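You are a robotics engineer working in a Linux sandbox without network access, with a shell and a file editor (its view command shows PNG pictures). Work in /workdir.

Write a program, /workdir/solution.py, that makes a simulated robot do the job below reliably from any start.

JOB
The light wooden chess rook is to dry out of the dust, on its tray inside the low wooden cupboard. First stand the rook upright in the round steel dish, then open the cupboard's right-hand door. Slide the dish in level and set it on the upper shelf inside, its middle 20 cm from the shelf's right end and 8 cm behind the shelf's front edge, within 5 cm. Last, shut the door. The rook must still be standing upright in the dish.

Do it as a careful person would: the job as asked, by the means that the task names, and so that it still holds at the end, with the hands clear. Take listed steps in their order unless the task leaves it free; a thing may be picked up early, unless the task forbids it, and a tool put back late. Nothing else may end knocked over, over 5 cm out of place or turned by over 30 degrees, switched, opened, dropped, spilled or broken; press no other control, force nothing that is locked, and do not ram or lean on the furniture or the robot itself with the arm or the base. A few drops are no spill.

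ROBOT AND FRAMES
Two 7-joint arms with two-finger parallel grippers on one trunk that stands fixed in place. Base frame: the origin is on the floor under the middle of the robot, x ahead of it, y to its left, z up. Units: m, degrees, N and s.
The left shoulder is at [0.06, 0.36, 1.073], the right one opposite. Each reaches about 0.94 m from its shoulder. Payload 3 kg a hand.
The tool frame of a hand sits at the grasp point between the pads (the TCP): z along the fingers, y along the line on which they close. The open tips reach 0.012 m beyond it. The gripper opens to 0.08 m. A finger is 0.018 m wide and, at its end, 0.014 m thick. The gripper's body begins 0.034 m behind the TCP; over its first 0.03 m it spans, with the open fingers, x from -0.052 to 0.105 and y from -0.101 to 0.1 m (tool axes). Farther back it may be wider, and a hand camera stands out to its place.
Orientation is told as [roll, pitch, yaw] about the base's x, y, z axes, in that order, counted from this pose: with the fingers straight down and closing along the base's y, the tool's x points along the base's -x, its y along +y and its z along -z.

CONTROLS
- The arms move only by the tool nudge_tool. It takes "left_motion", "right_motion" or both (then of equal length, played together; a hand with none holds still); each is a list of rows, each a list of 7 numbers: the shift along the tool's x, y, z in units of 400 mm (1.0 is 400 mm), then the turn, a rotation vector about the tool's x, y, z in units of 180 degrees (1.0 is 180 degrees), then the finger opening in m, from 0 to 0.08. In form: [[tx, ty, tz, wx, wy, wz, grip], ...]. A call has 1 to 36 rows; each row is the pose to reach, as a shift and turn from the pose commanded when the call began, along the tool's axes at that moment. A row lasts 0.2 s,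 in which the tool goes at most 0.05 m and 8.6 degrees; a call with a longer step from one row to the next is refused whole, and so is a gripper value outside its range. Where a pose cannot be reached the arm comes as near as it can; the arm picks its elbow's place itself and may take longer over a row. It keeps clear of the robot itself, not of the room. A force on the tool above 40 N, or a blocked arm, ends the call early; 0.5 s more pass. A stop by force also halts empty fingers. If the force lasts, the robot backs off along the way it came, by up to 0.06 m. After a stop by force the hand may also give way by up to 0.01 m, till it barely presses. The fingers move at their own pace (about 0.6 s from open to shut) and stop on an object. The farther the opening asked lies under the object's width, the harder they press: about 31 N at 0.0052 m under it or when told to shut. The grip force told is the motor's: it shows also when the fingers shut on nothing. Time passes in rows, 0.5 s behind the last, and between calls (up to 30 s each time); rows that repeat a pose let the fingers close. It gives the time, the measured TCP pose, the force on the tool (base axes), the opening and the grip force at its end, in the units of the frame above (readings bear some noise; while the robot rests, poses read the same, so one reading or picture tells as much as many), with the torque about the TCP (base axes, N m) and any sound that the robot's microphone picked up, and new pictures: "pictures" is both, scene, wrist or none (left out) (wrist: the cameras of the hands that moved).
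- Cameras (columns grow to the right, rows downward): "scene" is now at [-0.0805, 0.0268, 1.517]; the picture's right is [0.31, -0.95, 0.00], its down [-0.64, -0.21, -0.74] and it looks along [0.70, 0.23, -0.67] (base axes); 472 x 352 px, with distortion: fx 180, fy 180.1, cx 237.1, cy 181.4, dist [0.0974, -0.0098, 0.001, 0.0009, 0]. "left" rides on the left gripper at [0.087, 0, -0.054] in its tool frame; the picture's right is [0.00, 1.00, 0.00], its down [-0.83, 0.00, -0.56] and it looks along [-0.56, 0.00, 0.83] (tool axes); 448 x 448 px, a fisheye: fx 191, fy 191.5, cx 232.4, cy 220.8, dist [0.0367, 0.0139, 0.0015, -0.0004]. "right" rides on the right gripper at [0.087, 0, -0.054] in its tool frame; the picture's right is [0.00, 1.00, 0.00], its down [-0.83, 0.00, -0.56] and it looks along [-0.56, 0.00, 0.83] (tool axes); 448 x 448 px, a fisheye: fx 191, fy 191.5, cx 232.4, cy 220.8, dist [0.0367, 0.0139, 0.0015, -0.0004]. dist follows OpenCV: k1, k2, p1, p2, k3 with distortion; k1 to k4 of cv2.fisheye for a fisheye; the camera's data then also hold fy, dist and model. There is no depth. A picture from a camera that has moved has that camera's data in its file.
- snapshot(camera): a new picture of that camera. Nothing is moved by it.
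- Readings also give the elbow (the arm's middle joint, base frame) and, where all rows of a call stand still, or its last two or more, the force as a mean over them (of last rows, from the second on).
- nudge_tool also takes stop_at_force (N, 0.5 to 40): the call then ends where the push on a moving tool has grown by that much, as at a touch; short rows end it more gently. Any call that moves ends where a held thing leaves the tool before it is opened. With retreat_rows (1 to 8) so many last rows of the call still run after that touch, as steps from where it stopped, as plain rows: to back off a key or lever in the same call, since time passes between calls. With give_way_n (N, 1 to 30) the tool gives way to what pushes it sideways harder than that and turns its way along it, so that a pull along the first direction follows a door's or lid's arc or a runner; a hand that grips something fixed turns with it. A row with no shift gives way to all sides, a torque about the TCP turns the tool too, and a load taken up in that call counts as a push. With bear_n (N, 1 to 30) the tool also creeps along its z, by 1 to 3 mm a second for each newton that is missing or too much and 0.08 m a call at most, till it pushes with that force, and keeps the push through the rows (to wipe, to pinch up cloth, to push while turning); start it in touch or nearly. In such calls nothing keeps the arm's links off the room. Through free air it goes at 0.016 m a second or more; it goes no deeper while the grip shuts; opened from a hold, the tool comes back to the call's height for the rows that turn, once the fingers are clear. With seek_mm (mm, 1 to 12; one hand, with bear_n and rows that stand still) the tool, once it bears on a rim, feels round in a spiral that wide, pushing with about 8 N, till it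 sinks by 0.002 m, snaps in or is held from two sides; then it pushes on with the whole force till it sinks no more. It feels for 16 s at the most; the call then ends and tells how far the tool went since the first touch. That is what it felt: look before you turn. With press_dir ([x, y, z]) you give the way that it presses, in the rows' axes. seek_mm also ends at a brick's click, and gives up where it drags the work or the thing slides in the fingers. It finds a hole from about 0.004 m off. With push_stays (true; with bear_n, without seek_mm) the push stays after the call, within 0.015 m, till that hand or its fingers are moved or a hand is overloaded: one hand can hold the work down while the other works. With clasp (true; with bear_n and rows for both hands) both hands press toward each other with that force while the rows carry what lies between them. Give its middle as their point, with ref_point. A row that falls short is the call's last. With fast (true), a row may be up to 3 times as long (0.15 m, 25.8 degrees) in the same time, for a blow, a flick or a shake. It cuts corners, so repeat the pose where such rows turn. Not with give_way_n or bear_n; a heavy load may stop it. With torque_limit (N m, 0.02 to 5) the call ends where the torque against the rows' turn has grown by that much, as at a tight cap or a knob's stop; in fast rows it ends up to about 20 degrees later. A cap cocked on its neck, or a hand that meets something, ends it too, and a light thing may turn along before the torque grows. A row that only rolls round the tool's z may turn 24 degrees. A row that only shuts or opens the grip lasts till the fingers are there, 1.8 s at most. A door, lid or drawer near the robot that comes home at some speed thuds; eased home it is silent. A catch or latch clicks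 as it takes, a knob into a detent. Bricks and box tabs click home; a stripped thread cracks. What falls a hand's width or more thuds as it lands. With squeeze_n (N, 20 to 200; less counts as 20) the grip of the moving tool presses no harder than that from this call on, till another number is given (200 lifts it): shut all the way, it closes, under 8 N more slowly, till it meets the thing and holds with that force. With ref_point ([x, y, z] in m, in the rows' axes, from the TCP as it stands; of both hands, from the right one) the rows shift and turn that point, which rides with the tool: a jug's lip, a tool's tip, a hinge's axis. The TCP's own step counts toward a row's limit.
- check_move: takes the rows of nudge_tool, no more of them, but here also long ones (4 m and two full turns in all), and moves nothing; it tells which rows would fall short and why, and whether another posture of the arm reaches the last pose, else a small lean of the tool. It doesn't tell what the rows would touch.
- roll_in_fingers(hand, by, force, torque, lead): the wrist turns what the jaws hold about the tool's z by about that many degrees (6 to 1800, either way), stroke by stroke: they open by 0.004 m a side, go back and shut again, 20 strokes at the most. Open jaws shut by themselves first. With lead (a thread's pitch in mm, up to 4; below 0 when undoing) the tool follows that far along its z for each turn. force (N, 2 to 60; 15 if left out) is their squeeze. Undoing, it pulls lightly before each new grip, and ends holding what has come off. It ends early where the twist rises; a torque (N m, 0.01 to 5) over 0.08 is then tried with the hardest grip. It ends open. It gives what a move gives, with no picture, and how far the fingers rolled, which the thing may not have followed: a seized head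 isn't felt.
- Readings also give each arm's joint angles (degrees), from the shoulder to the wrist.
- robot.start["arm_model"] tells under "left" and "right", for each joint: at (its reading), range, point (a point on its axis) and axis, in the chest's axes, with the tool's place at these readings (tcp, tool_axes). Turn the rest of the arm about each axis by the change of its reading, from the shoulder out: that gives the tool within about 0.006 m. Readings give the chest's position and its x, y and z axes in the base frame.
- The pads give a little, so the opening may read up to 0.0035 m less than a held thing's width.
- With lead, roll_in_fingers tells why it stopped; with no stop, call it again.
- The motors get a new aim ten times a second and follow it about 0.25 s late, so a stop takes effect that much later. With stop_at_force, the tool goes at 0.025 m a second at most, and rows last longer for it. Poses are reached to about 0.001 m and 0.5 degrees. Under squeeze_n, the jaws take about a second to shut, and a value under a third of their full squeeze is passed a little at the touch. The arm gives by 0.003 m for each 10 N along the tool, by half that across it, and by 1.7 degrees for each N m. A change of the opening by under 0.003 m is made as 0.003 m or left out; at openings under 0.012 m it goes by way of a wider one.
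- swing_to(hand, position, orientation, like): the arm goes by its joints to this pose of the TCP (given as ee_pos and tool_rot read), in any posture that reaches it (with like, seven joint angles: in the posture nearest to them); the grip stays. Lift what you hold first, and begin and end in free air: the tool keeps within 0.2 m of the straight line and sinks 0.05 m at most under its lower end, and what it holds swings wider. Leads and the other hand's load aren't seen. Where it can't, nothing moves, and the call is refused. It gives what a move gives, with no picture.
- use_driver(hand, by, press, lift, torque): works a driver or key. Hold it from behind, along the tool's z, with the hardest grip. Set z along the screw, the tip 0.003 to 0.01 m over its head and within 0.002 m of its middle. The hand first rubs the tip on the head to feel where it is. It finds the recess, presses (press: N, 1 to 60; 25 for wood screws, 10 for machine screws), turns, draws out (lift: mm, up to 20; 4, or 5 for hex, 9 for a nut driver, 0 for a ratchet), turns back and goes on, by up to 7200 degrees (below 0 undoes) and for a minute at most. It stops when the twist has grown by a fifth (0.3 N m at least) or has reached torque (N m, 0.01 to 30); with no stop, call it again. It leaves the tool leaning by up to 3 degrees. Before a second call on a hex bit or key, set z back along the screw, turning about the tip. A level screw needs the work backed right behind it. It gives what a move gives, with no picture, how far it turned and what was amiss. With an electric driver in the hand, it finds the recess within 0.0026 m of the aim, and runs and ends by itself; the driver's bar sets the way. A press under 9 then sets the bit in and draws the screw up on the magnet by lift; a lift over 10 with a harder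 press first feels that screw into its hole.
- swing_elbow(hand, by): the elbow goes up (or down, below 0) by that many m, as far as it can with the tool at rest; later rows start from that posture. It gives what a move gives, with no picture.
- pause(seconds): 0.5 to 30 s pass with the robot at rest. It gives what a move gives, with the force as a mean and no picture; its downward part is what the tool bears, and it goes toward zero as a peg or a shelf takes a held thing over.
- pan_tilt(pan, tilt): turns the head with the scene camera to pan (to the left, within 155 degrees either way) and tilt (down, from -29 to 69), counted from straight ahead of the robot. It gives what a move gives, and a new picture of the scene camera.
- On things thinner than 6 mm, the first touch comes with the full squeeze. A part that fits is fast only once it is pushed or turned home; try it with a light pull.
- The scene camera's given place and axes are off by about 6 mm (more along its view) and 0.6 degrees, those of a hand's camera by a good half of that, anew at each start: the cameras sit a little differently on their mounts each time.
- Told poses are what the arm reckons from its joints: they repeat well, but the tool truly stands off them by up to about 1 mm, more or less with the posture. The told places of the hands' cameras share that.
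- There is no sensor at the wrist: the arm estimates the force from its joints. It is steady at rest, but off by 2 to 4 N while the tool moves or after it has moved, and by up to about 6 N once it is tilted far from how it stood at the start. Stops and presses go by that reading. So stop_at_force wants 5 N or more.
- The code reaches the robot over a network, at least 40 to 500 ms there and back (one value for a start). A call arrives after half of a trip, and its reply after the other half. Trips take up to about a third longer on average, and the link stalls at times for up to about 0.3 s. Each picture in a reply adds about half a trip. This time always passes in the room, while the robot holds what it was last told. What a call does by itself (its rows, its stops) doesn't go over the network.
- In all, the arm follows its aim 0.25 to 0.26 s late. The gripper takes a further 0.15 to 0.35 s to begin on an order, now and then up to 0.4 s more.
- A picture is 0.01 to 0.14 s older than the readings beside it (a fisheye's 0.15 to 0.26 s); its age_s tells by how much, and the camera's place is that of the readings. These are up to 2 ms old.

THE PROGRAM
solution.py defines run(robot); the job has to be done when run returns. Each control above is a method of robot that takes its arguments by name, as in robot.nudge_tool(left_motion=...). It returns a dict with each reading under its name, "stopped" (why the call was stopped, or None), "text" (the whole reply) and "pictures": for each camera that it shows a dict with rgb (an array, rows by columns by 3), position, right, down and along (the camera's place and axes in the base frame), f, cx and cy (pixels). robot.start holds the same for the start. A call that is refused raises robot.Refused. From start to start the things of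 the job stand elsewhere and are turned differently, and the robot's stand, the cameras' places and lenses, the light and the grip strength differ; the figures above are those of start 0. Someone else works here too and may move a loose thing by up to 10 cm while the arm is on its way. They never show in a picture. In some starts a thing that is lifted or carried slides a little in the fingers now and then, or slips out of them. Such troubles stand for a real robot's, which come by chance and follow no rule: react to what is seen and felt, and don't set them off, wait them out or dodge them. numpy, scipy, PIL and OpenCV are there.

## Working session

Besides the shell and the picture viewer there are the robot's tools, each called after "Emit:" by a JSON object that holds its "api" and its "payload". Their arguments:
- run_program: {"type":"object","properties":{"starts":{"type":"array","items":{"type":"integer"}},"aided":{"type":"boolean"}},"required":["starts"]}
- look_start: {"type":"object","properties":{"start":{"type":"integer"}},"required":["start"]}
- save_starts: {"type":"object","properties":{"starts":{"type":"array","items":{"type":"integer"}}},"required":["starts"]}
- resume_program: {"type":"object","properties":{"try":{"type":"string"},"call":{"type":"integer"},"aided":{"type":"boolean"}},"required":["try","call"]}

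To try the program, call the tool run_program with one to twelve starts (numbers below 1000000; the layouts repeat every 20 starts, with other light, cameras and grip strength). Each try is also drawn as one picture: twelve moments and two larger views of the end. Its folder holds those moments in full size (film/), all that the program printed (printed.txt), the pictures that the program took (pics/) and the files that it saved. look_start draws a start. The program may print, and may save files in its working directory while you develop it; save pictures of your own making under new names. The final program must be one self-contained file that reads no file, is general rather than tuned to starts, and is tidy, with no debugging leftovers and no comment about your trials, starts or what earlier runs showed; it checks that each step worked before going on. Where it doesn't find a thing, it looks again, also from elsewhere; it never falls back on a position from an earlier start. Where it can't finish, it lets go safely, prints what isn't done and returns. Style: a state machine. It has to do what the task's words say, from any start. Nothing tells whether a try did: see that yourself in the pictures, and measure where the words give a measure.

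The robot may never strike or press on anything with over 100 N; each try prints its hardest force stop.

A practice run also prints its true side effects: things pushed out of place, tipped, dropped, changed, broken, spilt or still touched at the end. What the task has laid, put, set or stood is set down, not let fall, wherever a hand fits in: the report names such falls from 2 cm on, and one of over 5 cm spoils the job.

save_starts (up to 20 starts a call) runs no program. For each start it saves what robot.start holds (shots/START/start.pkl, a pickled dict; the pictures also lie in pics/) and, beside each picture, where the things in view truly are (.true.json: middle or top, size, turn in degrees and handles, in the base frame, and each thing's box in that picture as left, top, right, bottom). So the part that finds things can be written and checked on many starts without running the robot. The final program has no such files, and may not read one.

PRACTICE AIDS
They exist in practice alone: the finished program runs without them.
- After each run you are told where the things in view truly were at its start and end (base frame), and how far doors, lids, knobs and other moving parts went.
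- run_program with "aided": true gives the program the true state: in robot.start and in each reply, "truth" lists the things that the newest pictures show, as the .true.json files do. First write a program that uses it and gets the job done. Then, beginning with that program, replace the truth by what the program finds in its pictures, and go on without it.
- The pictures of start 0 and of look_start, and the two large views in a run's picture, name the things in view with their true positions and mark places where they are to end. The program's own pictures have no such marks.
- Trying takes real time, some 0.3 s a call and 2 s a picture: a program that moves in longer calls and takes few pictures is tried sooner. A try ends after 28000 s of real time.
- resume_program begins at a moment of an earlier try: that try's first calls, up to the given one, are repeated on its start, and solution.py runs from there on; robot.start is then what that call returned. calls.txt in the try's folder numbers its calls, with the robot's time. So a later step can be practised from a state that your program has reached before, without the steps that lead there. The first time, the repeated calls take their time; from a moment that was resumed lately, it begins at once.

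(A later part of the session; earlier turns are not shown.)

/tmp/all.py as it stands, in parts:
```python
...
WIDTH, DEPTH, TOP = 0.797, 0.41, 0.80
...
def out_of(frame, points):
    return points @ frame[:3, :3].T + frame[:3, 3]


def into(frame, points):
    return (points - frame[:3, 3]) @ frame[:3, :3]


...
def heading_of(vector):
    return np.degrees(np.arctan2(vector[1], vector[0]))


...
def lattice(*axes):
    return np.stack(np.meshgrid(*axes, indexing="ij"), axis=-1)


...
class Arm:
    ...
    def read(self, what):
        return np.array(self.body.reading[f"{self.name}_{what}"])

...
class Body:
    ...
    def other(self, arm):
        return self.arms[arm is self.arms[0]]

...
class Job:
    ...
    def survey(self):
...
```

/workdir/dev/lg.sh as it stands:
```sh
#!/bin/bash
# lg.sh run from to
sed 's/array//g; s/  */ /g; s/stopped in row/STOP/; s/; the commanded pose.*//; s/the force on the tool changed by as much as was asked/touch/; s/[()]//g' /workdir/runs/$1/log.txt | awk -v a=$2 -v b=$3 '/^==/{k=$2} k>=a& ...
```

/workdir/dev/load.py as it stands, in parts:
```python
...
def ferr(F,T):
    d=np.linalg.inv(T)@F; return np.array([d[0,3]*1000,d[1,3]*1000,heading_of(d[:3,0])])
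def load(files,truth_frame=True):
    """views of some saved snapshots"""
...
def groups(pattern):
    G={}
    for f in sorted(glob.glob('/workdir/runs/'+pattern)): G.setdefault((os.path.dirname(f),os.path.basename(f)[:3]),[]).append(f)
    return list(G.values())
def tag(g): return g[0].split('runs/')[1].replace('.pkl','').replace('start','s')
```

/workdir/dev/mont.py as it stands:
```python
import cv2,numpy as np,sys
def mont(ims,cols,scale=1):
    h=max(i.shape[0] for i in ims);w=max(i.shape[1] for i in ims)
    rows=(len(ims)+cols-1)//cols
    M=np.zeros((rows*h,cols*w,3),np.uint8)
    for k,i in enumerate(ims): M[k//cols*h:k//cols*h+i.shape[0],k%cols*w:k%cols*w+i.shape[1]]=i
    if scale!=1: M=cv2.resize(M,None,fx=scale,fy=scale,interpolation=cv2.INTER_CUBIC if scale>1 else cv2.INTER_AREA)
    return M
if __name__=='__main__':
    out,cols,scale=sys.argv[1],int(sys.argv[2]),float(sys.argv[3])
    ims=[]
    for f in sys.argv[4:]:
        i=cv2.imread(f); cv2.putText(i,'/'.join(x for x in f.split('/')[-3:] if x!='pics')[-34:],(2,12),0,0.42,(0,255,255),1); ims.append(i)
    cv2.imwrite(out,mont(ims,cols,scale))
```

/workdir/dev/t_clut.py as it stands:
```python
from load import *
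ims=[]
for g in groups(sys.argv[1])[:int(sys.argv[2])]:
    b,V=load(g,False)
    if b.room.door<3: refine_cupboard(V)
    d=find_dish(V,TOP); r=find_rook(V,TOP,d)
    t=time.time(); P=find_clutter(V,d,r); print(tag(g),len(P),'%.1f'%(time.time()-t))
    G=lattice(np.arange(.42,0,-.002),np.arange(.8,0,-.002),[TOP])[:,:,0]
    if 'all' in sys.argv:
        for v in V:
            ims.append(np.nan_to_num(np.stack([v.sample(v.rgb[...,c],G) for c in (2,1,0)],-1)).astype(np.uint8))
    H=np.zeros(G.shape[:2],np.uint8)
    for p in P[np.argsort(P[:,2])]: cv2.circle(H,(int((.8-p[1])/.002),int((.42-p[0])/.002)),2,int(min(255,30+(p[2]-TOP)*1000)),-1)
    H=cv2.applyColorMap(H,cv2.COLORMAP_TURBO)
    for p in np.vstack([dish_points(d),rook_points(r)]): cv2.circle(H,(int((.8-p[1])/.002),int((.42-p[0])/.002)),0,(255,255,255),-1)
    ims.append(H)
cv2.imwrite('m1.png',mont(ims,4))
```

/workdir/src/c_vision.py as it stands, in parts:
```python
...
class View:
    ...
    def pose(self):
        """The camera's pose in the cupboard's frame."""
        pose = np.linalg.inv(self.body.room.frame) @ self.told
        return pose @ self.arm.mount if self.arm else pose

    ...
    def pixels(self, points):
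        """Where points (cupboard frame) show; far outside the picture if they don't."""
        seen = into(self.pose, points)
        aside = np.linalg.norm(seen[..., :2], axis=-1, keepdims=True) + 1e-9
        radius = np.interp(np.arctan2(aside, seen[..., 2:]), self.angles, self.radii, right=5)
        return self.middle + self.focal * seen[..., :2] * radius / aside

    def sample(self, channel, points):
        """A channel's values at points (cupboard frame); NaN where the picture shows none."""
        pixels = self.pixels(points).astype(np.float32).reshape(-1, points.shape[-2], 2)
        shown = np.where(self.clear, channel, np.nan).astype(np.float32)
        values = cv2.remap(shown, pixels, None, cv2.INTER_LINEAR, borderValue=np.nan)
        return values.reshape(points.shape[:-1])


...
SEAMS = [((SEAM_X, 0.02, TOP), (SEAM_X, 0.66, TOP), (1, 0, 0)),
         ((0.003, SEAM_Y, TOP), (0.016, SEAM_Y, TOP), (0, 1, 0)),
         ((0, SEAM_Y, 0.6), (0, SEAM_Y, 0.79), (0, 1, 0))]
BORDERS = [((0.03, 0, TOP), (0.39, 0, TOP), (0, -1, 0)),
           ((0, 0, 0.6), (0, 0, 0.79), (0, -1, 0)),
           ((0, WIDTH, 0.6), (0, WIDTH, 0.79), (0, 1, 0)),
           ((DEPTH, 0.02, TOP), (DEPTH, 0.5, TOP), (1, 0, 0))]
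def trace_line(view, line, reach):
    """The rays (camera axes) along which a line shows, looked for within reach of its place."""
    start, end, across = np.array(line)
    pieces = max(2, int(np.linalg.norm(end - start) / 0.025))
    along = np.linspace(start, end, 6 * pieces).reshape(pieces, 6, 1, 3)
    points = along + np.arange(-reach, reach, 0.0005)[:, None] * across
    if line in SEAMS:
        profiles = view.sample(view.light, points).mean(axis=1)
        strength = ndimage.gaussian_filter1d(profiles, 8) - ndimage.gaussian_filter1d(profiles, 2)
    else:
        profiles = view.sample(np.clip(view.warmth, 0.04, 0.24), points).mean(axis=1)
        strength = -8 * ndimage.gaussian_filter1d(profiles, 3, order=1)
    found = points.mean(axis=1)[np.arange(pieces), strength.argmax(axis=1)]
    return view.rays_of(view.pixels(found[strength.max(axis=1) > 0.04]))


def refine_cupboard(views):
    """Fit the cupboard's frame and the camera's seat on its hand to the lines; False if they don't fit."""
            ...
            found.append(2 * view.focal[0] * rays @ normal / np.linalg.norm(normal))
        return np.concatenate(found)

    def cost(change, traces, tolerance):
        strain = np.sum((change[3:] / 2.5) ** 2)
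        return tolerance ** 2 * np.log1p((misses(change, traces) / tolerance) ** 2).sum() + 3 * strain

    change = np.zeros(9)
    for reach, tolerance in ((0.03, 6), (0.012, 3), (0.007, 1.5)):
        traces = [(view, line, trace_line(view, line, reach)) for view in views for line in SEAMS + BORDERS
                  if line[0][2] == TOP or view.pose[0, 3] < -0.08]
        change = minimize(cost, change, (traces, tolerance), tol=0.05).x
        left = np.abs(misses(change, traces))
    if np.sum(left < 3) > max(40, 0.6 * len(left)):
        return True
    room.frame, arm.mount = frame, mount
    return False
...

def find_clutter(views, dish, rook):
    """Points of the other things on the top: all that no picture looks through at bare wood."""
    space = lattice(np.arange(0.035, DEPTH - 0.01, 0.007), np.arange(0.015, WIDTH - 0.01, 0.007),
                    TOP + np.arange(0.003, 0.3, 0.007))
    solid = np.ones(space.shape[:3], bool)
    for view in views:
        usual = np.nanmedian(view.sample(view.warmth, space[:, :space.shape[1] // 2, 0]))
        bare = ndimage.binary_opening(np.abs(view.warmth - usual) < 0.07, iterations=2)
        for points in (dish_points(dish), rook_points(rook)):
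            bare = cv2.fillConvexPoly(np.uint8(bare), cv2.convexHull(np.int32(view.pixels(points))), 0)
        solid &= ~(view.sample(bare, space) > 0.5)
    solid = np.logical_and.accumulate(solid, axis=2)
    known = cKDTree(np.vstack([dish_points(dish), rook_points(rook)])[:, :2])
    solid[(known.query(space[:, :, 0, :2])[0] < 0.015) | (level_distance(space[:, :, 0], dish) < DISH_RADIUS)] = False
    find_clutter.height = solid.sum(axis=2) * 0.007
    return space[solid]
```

View /workdir/dev/m1.png

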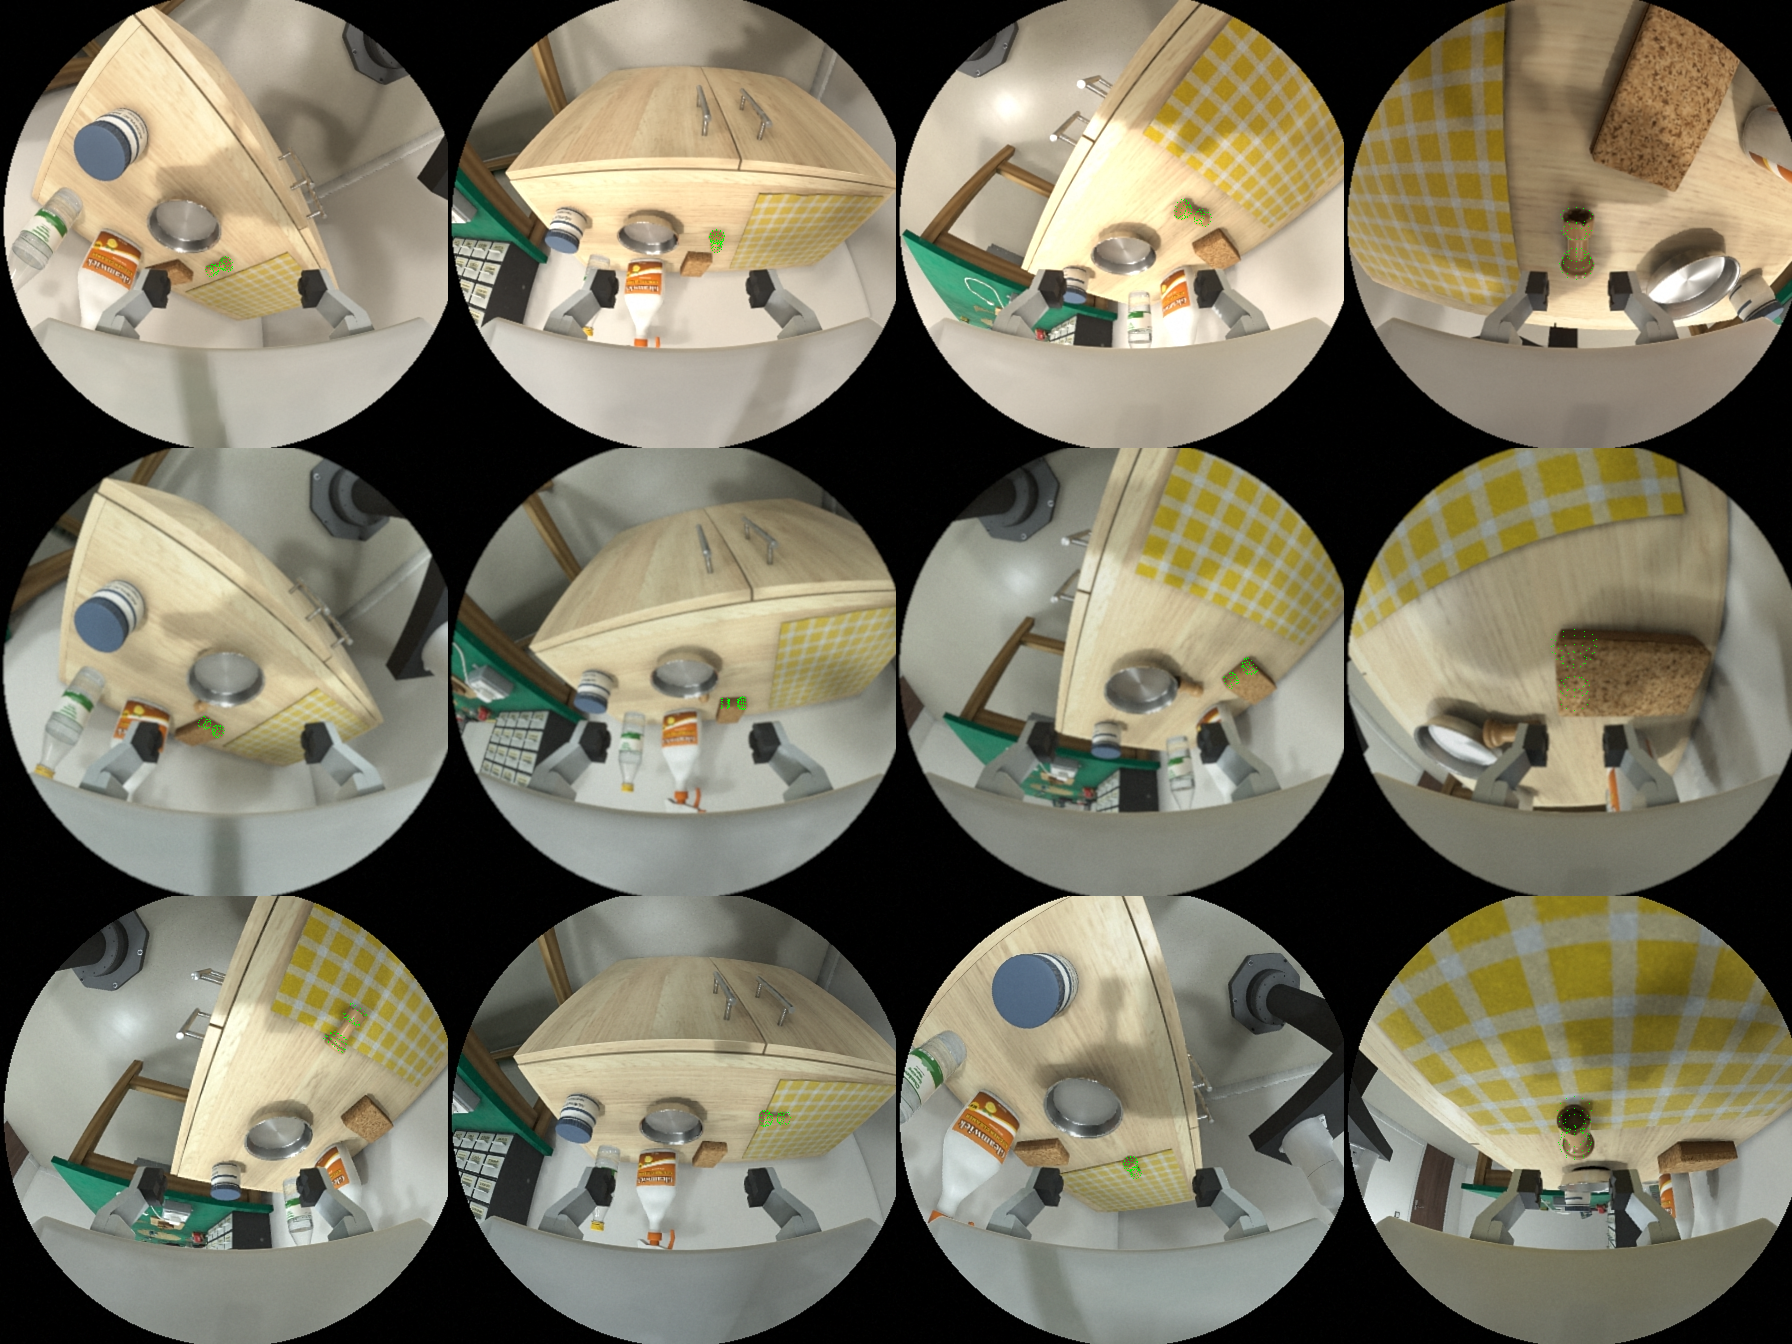

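```bash
cd /workdir && dev/lg.sh 012_start8 7 11 | grep -E "==|snap|TROUBLE|STOP" | cut -c1-120; cd dev; python t_vis.py '012_start8/v[01][0-39]*.pkl' | cut -c1-20,60-; python t_vis.py '012_start12/v0[46]*.pkl' | cut -c1-20,80-;  python t_vis.py '012_start1/v1[6-7]*.pkl' | cut -c1-20,40-; python - <<'EOF'
from load import *
ims=[]
for pat in ('012_start8/v11*','012_start8/v13*','012_start1/v17*','012_start1/v16*'):
    b,V=load(groups(pat)[0][:1]); v=V[0]; print(b.rookc,b.tilt,b.dish)
    c=v.pixels(b.rookc).astype(int); w=np.s_[c[1]-70:c[1]+70,c[0]-70:c[0]+70]
    ims+=[v.rgb[...,::-1][w],cv2.applyColorMap(np.clip(v.redness[w]*500+30,0,255).astype(np.uint8),cv2.COLORMAP_TURBO)]
cv2.imwrite('m1.png',mont(ims,4,2.5))
EOF
```

```text
== 7 move_rook
 snap 23 [[0.1457, 0.4158, 0.828 ], 0, [0.1619, 0.2524, 0.817 ], 0] 0.0
 nudge l 11 t 165.3 [0.1551 0.3448 0.9232] F [-1.1, 1.1, -0.2] w 0.0196 0.0 q [-28 33 -1 93 0 54 16] STOP 6 left hand: t
 TROUBLE STOP 6 left hand: the held thing left the tool
== 8 survey
 snap 24 [[0.2029, 0.3896, 0.814 ], 93, [0.1619, 0.2524, 0.817 ], 0] 0.0
 snap 25 [[0.2029, 0.3896, 0.814 ], 93, [0.1619, 0.2524, 0.817 ], 0] 0.0
 snap 26 [[0.2029, 0.3896, 0.814 ], 93, [0.1619, 0.2524, 0.817 ], 0] 0.0
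 snap 27 [[0.2029, 0.3896, 0.814 ], 93, [0.1619, 0.2524, 0.817 ], 0] 0.0
 snap 28 [[0.2029, 0.3896, 0.814 ], 93, [0.1619, 0.2524, 0.817 ], 0] 0.0
 snap 29 [[0.2029, 0.3896, 0.814 ], 93, [0.1619, 0.2524, 0.817 ], 0] 0.0
== 9 right_rook
 snap 30 [[0.2029, 0.3896, 0.814 ], 93, [0.1619, 0.2524, 0.817 ], 0] 0.0
 nudge l 14 t 221.1 [0.1826 0.4459 0.8174] F [2.4, 2.7, 1.4] w 0.0237 21.0 q [-15 48 -27 90 27 48 -28] STOP 13 left hand
== 10 survey
 snap 31 [[0.1973, 0.4306, 0.814 ], 93, [0.1619, 0.2524, 0.817 ], 0] 0.0
 snap 32 [[0.1973, 0.4306, 0.814 ], 93, [0.1619, 0.2524, 0.817 ], 0] 0.0
 snap 33 [[0.1973, 0.4306, 0.814 ], 93, [0.1619, 0.2524, 0.817 ], 0] 0.0
 snap 34 [[0.1973, 0.4306, 0.814 ], 93, [0.1619, 0.2524, 0.817 ], 0] 0.0
 snap 35 [[0.1973, 0.4306, 0.814 ], 93, [0.1619, 0.2524, 0.817 ], 0] 0.0
 snap 36 [[0.1973, 0.4306, 0.814 ], 93, [0.1619, 0.2524, 0.817 ], 0] 0.0
== 11 right_rook
 snap 37 [[0.1973, 0.4306, 0.814 ], 93, [0.1619, 0.2524, 0.817 ], 0] 0.0
 TROUBLE the rook is no longer where it was
012_s8/v02_01_survey -4.7] [ 0.11 -0.21 -0.09] door 0.0 0.0 dish [-0.2 -0.2] 0.72/0.37 rook [ 0.3 -1.2  0. ] 0 0.91/0.72 2.3s
012_s8/v03_07_move_r0.8] 0.71/0.44 again [0.8 0.9 0. ] 0.92 0.2s
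012_s8/v09_30_right_-2.  -0.1 -0.2] 0.89 0.1s
012_s8/v10_31_survey  2. ] [ 0.12 -0.1  -0.02] door 0.0 0.0 dish [-3.1  0.9] 0.72/0.35 rook [-1.5 -4.4 -0.2] 93 0.46/0.87 2.2s
012_s8/v11_37_right_se 0.61 0.1s
012_s8/v12_38_survey -4.4] [ 0.26 -0.18 -0.11] door 0.0 0.0 dish [-1.3 -0. ] 0.73/0.37 rook [-0.1 -2.2 -0.2] 93 0.49/0.89 2.4s
012_s8/v13_44_right_alse 0.67 0.1s
012_s8/v19_65_right_alse 0.67 0.1s
012_s12/v04_08_surve.09] door 0.0 0.0 dish [0.9 0.1] 0.73/0.40 rook [ 0.7 -0.6  0. ] 0 0.77/0.66 2.3s
012_s12/v06_16_surve.02] door 0.0 0.0 dish [1.3 0.4] 0.73/0.40 rook [76.  60.8 -0.2] 93 0.45/0.70 2.4s
012_s1/v16_54_survey2.4 -0. ] [1.4 2.1 1.3] [-0.01 -0.31 -0.19] door 0.0 0.0 dish [-3.1  1.5] 0.61/0.26 rook [  5.   -1.2 -10.2] 68 0.31/0.58 2.1s
012_s1/v17_60_right_ 0.79/0.35 again [  7.3   0.2 -10.2] 0.77 0.1s
[0.197 0.431 0.814] 93 [0.162 0.252 0.8  ]
[0.197 0.431 0.814] 93 [0.162 0.252 0.8  ]
[0.197 0.274 0.838] 68 [0.165 0.263 0.8  ]
[0.197 0.274 0.838] 68 [0.165 0.263 0.8  ]
```

View /workdir/dev/m1.png

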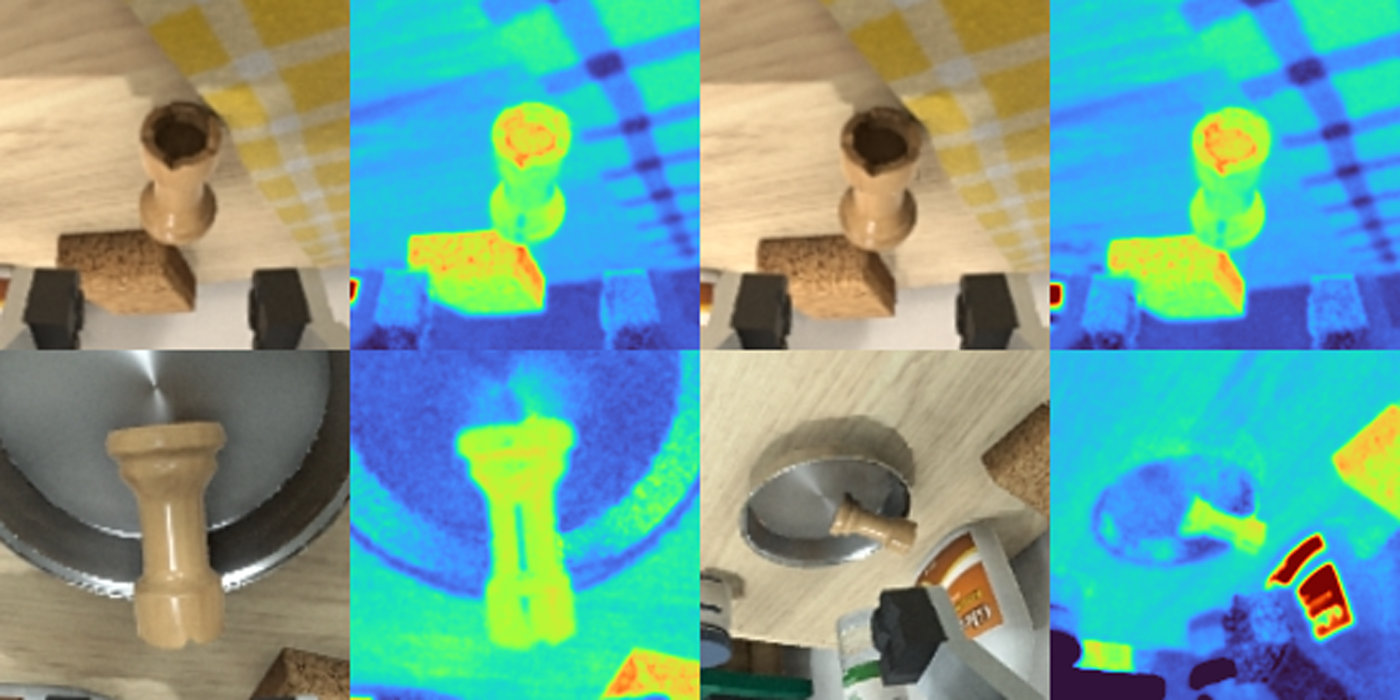

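```bash
cd /workdir/dev && cat > t_lines.py <<'EOF'
from load import *
from collections import defaultdict
R=defaultdict(list); ims=[]
for s in (1,3,8,9,12,19):
  for n,g in enumerate(groups(f'012_start{s}/v*survey.pkl')[:3]):
    b,V=load(g); 
    if b.room.door>3: continue
    V[0].arm.mount=np.eye(4); refine_cupboard(V); m=V[0].arm.mount
    print(tag(g),ferr(b.room.frame,b.T).round(1),(m[:3,3]*1000).round(1),Rotation.from_matrix(m[:3,:3]).as_rotvec(degrees=True).round(2))
    for k,v in enumerate(V):
        im=cv2.resize(v.rgb[...,::-1],None,fx=2,fy=2,interpolation=cv2.INTER_CUBIC)
        side=int(np.round(heading_of(v.pose[:3,2])/60))
        for i,line in enumerate(SEAMS+BORDERS):
            if not(line[0][2]==TOP or v.pose[0,3]<-.08): continue
            rays=trace_line(v,line,.007); nrm=np.cross(*into(v.pose,np.array(line[:2]))); nrm/=np.linalg.norm(nrm)
            nrm*=np.sign(nrm@(np.array(line[2])@v.pose[:3,:3]))
            R[i,side]+=list(191*rays@nrm)
            for p in v.pixels(out_of(v.pose,rays)): cv2.circle(im,tuple(np.int32((2*p+.5).round())),2,(0,0,255) if i<3 else (255,0,0),-1)
        if s in(1,8) and n==1 and k%2==0: ims.append(im[:700])
for k in sorted(R): 
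    if R[k]: print(k,len(R[k]),np.percentile(R[k],[10,50,90]).round(2))
cv2.imwrite('m1.png',mont(ims,3,.7))
EOF
python t_lines.py
```

```text
012_s1/v02_01_survey [ 2.4 -2.9  0.3] [ 0.1  2.6 -0.9] [-0.05 -0.05 -0.3 ]
012_s1/v04_09_survey [ 1.4 -2.8  0.1] [1.2 1.8 2.3] [-0.06 -0.22 -0.27]
012_s1/v06_17_survey [ 0.6 -2.2  0.1] [1.4 1.8 1.3] [-0.04 -0.29 -0.27]
012_s3/v02_01_survey [ 0.8 -0.3  0.1] [ 2.2 -1.6  4.7] [ 0.13 -0.16 -0.14]
012_s3/v04_08_survey [ 0. -0.  0.] [ 2.2 -1.9  4.8] [ 0.1  -0.19 -0.03]
012_s3/v06_16_survey [ 0.4 -0.9  0. ] [ 1.4 -2.4  7.2] [ 0.15 -0.09  0.04]
012_s8/v02_01_survey [ 0.6 -1.6 -0.1] [ 0.3  3.6 -4.7] [ 0.12 -0.22 -0.09]
012_s8/v04_09_survey [ 1. -2.  0.] [-0.3  3.5 -4.6] [ 0.15 -0.15 -0.15]
012_s8/v06_17_survey [ 0.6 -1.8 -0. ] [-0.1  3.4 -4.7] [ 0.14 -0.16 -0.08]
012_s9/v02_01_survey [-0.2 -1.7 -0. ] [-1.9  2.5 -2. ] [-0.11 -0.   -0.05]
012_s9/v04_09_survey [-0.8 -1.2 -0.1] [-1.5  2.7 -2.1] [-0.11 -0.05  0.04]
012_s9/v06_17_survey [-0.8 -1.4 -0.1] [-1.6  2.7 -2.4] [-0.1  -0.06 -0.  ]
012_s12/v02_01_survey [ 0.9 -1.1  0.1] [0.8 1.7 3.8] [ 0.09 -0.05 -0.07]
012_s12/v04_08_survey [ 0.6 -1.4  0.1] [1.  2.1 3.7] [ 0.11 -0.13 -0.08]
012_s12/v06_16_survey [ 0.8 -1.1  0. ] [1.  2.3 3.7] [ 0.1  -0.07 -0.02]
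012_s19/v02_01_survey [-0.3  0.2 -0.1] [-0.1  0.3 -0.5] [ 0.22 -0.34 -0.08]
012_s19/v04_09_survey [ 0.   0.1 -0.1] [-1.1  0.1  0.2] [ 0.33 -0.2  -0.11]
012_s19/v06_16_survey [-0.1  0.2 -0.1] [-0.7  0.3  0.3] [ 0.34 -0.26 -0.13]
(0, -1) 701 [-0.33  0.    0.34]
(0, 0) 880 [-0.26  0.    0.27]
(0, 1) 750 [-0.32  0.    0.22]
(1, -1) 72 [-0.    0.36  0.72]
(1, 0) 72 [-0.32 -0.    0.36]
(1, 1) 72 [-1.04 -0.37 -0.  ]
(2, 0) 246 [-0.64 -0.22  0.25]
(3, 0) 58 [-0.68  0.09  1.11]
(3, 1) 285 [-0.6  -0.18  0.52]
(4, 0) 4 [-0.12  0.14  0.35]
(6, -1) 94 [0.31 0.65 0.8 ]
(6, 0) 3 [-0.42 -0.11  0.24]
(6, 1) 5 [0.33 0.39 0.92]
```

View /workdir/dev/m1.png

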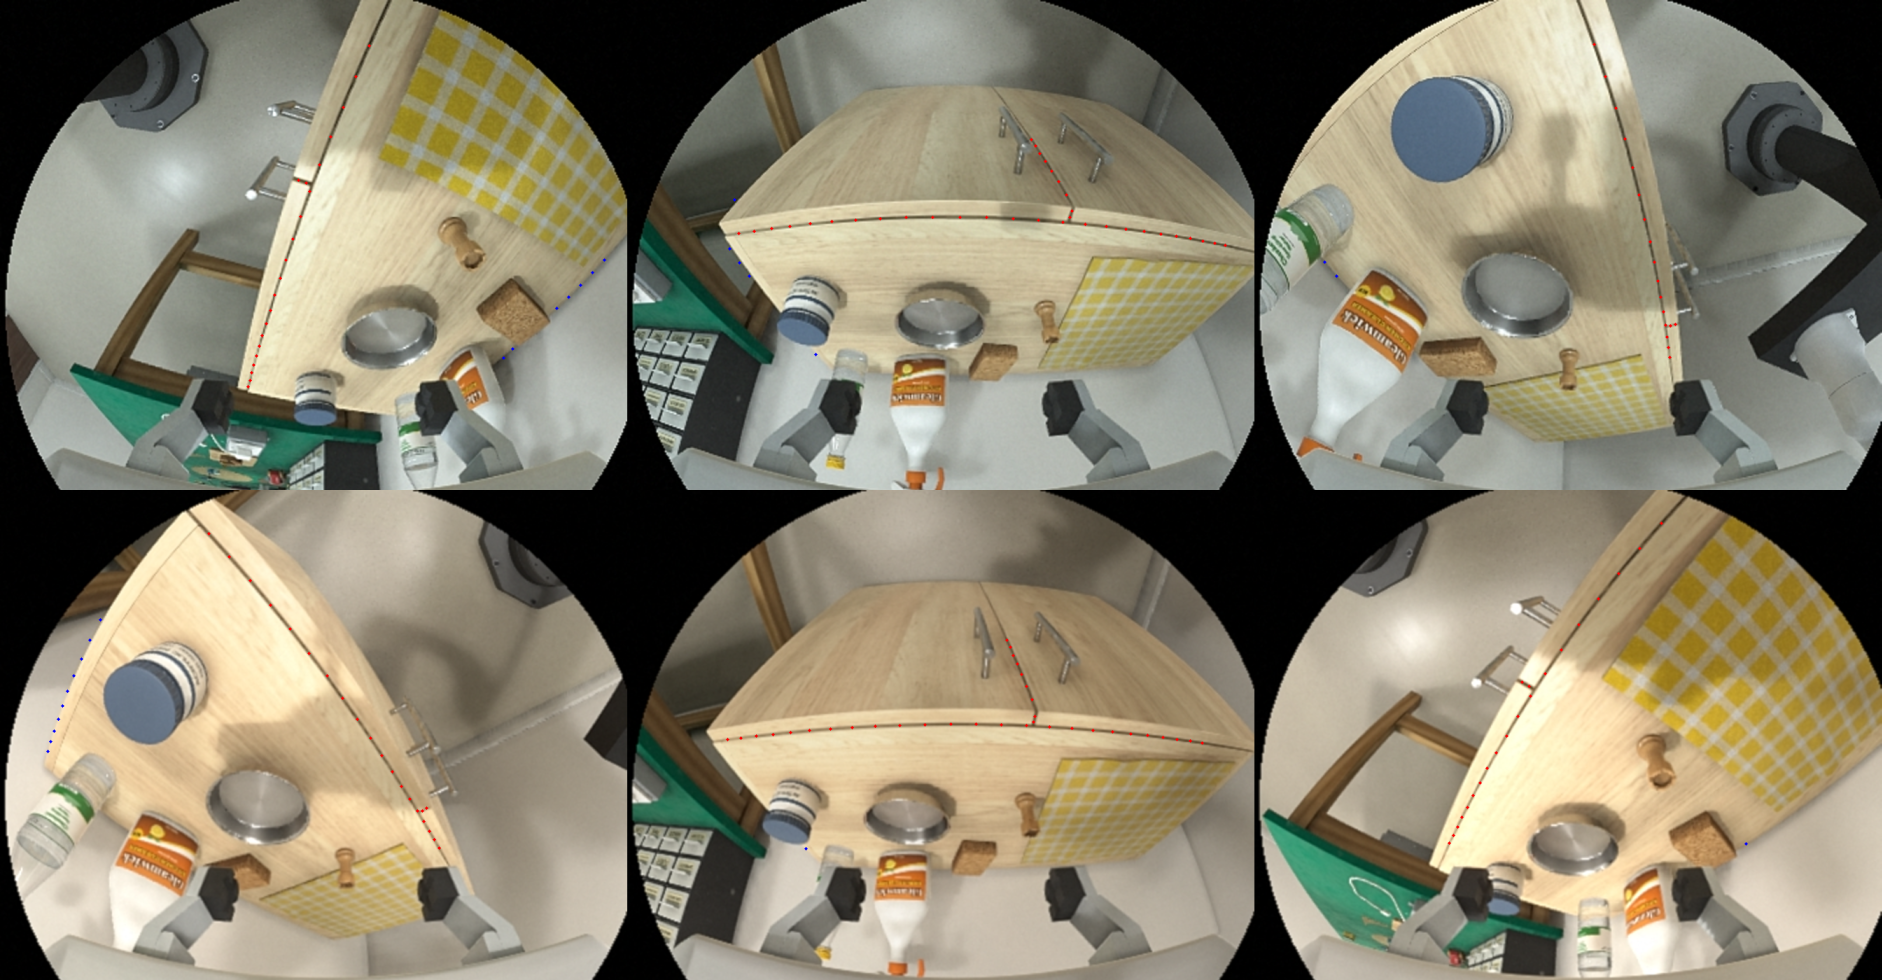

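```bash
cd /workdir && sed -i 's/strength = -8 \* ndimage.gaussian_filter1d(profiles, 3, order=1)/strength = -20 * ndimage.gaussian_filter1d(profiles, 3, order=1)/; s/np.clip(view.warmth, 0.04, 0.24), points/np.clip(view.warmth, 0, 0.3), points/; s/((0.03, 6), (0.012, 3), (0.007, 1.5))/((0.03, 6), (0.015, 3), (0.012, 1.5))/' src/c_vision.py && cd dev && sed -i 's/trace_line(v,line,.007)/trace_line(v,line,.012)/; s/    print(tag(g),ferr/    X=np.linalg.inv(b.T)@b.room.frame; print(tag(g),np.array([(out_of(X,find_dish([v],TOP))-b.dish)[:2]*1000 for v in V[::2]]).ravel().round(),ferr/' t_lines.py && python t_lines.py
```

```text
012_s1/v02_01_survey [-2.  0. -3.  0. -2.  2.] [ 2.1 -2.7  0.3] [-0.4  1.7 -0.8] [-0.17  0.08 -0.23]
012_s1/v04_09_survey [-3.  3. -2.  1. -1.  1.] [ 1.5 -2.7  0.1] [1.3 1.  1.9] [-0.26 -0.25 -0.28]
012_s1/v06_17_survey [-3.  3. -3. -0. -2.  1.] [ 0.4 -2.   0. ] [1.6 0.7 1.2] [-0.29 -0.34 -0.25]
012_s3/v02_01_survey [ 0.  2. -1.  1.  0.  2.] [ 0.4 -0.1  0. ] [ 2.8 -1.3  5.4] [ 0.25 -0.27 -0.09]
012_s3/v04_08_survey [-1.  3. -2. -0.  0.  2.] [-0.4  0.  -0.1] [ 3.  -1.4  5.9] [ 0.27 -0.33 -0.02]
012_s3/v06_16_survey [-2.  2. -2.  0. -1.  0.] [ 0.3 -1.2 -0. ] [ 1.2 -3.2  8.2] [ 0.01 -0.04  0.11]
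012_s8/v02_01_survey [-1.  1. -2. -0. -1. -0.] [-0.1 -1.4 -0.2] [-0.2  3.5 -3.6] [ 0.21 -0.12  0.06]
012_s8/v04_09_survey [-2. -0. -3.  1. -1.  1.] [ 0.6 -1.8 -0. ] [-0.7  3.3 -3.6] [ 0.23 -0.06 -0.04]
012_s8/v06_17_survey [-2. -0. -2.  1. -1.  2.] [ 0.4 -1.7 -0.1] [-0.3  3.4 -3.5] [ 0.23 -0.1   0.01]
012_s9/v02_01_survey [-0. -1. -1.  0. -0.  0.] [ 1.  -2.5  0. ] [-1.7  3.2  1.8] [ 0.1  -0.04 -0.09]
012_s9/v04_09_survey [-0. -1. -0. -1.  1. -1.] [ 0.7 -2.2  0. ] [-1.1  3.6  0.8] [ 0.16 -0.15 -0.14]
012_s9/v06_17_survey [-0.  0. -0. -1.  1. -1.] [ 0.8 -2.3 -0. ] [-1.3  3.6  1.2] [ 0.12 -0.13 -0.1 ]
012_s12/v02_01_survey [-1.  1. -1.  1.  0.  3.] [ 1.4 -1.2  0.1] [1.5 3.5 5.6] [ 0.58 -0.17 -0.19]
012_s12/v04_08_survey [ 0.  0. -2.  0.  0.  1.] [ 0.7 -1.4  0. ] [1.7 3.6 5.6] [ 0.57 -0.24 -0.12]
012_s12/v06_16_survey [-0.  0. -0.  0.  2.  1.] [ 1.2 -1.3  0. ] [1.7 3.9 5.4] [ 0.56 -0.2  -0.11]
012_s19/v02_01_survey [ 0.  2. -1.  1.  1.  1.] [-0.4  0.5 -0.1] [-0.3  0.5  0. ] [ 0.3  -0.3  -0.05]
012_s19/v04_09_survey [-1.  1.  0.  0.  0.  1.] [ 0.   0.2 -0.1] [-1.3 -0.   0.6] [ 0.35 -0.16 -0.09]
012_s19/v06_16_survey [-1.  1. -1.  0.  0.  2.] [-0.   0.4 -0.1] [-0.9 -0.   0.7] [ 0.29 -0.22 -0.11]
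(0, -1) 693 [-0.34  0.    0.4 ]
(0, 0) 880 [-0.28  0.    0.25]
(0, 1) 738 [-0.34  0.    0.38]
(1, -1) 72 [-0.    0.35  0.72]
(1, 0) 72 [-0.56 -0.    0.36]
(1, 1) 72 [-1.19 -0.85 -0.39]
(2, 0) 247 [-0.72 -0.22 -0.  ]
(3, -1) 131 [-1.21 -0.49  1.12]
(3, 0) 182 [-1.63  1.2   1.99]
(3, 1) 320 [-1.48 -0.59  0.31]
(4, 0) 203 [-0.08  1.    1.35]
(5, 0) 118 [-0.48  0.04  0.45]
(6, -1) 300 [0.2  1.18 1.67]
(6, 0) 258 [-1.01 -0.    0.68]
(6, 1) 303 [-1.46  0.97  1.6 ]
```

```bash
cd /workdir && python - <<'EOF'
p='/workdir/src/c_vision.py'; s=open(p).read()
s=s[:s.index("def find_clutter")]+'''def raised_points(view, other):
    """Points on things that rise from the top, by matching two pictures taken close together."""
    origin, rays = view.pose[:3, 3], view.lens_rays[::2, ::2] @ view.pose[:3, :3].T
    rays = rays.astype(np.float32)
    first, second = (cv2.GaussianBlur(np.dstack([each.light, each.warmth]), (0, 0), 0.8) for each in (view, other))
    first = np.where(view.clear[..., None], first, np.nan)[::2, ::2]

    def variance(patches):
        mean, square = (cv2.GaussianBlur(each, (5, 5), 1.5) for each in (patches, patches ** 2))
        return (square - mean ** 2).sum(axis=2)

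    def mismatch(depth):
        there = other.sample(second, origin + depth * rays)
        return np.nan_to_num((variance(there - first) + 2e-4) / (own + 2e-4), nan=9)

    own = variance(first)
    depths = 1 / np.linspace(1 / 0.8, 1 / 0.15, 48)
    costs = np.array([mismatch(depth) for depth in depths])
    best, least = costs.argmin(axis=0), costs.min(axis=0)
    rival = np.where(np.abs(np.arange(len(depths))[:, None, None] - best) > 3, costs, 9).min(axis=0)
    flat = mismatch((origin[2] - TOP) / np.maximum(-rays[..., 2:], 0.01))
    sure = (least < 0.12) & (rival > 3 * least) & (flat > 4 * least)
    return origin + depths[best[sure], None] * rays[sure]


def find_clutter(views):
    """Points that fill the things on the top, from pairs of pictures."""
    step = 0.01
    axes = np.arange(0.02, DEPTH - 0.01, step), np.arange(0, WIDTH, step), TOP + np.arange(0, 0.32, step)
    points = np.vstack([raised_points(*pair) for pair in zip(views[::2], views[1::2])])
    hits = np.histogramdd(points, [np.r_[axis, axis[-1] + step] - step / 2 for axis in axes])[0]
    hits[..., :2] = 0
    solid = (hits > 0) & (27 * ndimage.uniform_filter(hits, 3, mode="constant") > 12)
    return lattice(*axes)[np.logical_or.accumulate(solid[..., ::-1], axis=2)[..., ::-1]]
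'''
s=s.replace('''        shown = np.where(self.clear, channel, np.nan).astype(np.float32)
        values = cv2.remap(shown, pixels, None, cv2.INTER_LINEAR, borderValue=np.nan)
        return values.reshape(points.shape[:-1])''','''        shown = channel.astype(np.float32)
        shown[~self.clear] = np.nan
        values = cv2.remap(shown, pixels, None, cv2.INTER_LINEAR, borderValue=[np.nan] * 4)
        return values.reshape(points.shape[:-1] + channel.shape[2:])''')
open(p,'w').write(s)
EOF
sed -i 's/P=find_clutter(V,d,r)/P=find_clutter(V)/; s/\[dish_points(d),rook_points(r)\]/[dish_points(d)]/; s/; r=find_rook(V,TOP,d)//' dev/t_clut.py; cd dev && python t_clut.py '012*/v0[26]*survey.pkl' 12
```

```text
012_s1/v02_01_survey 1744 1.0
012_s1/v06_17_survey 1606 1.1
012_s12/v02_01_survey 1820 1.0
012_s12/v06_16_survey 1758 1.0
012_s19/v02_01_survey 1759 1.0
012_s19/v06_16_survey 1526 1.0
012_s3/v02_01_survey 2007 1.0
012_s3/v06_16_survey 1549 1.0
012_s8/v02_01_survey 1946 1.0
012_s8/v06_17_survey 1900 1.0
012_s9/v02_01_survey 2143 1.0
012_s9/v06_17_survey 2155 1.0
```

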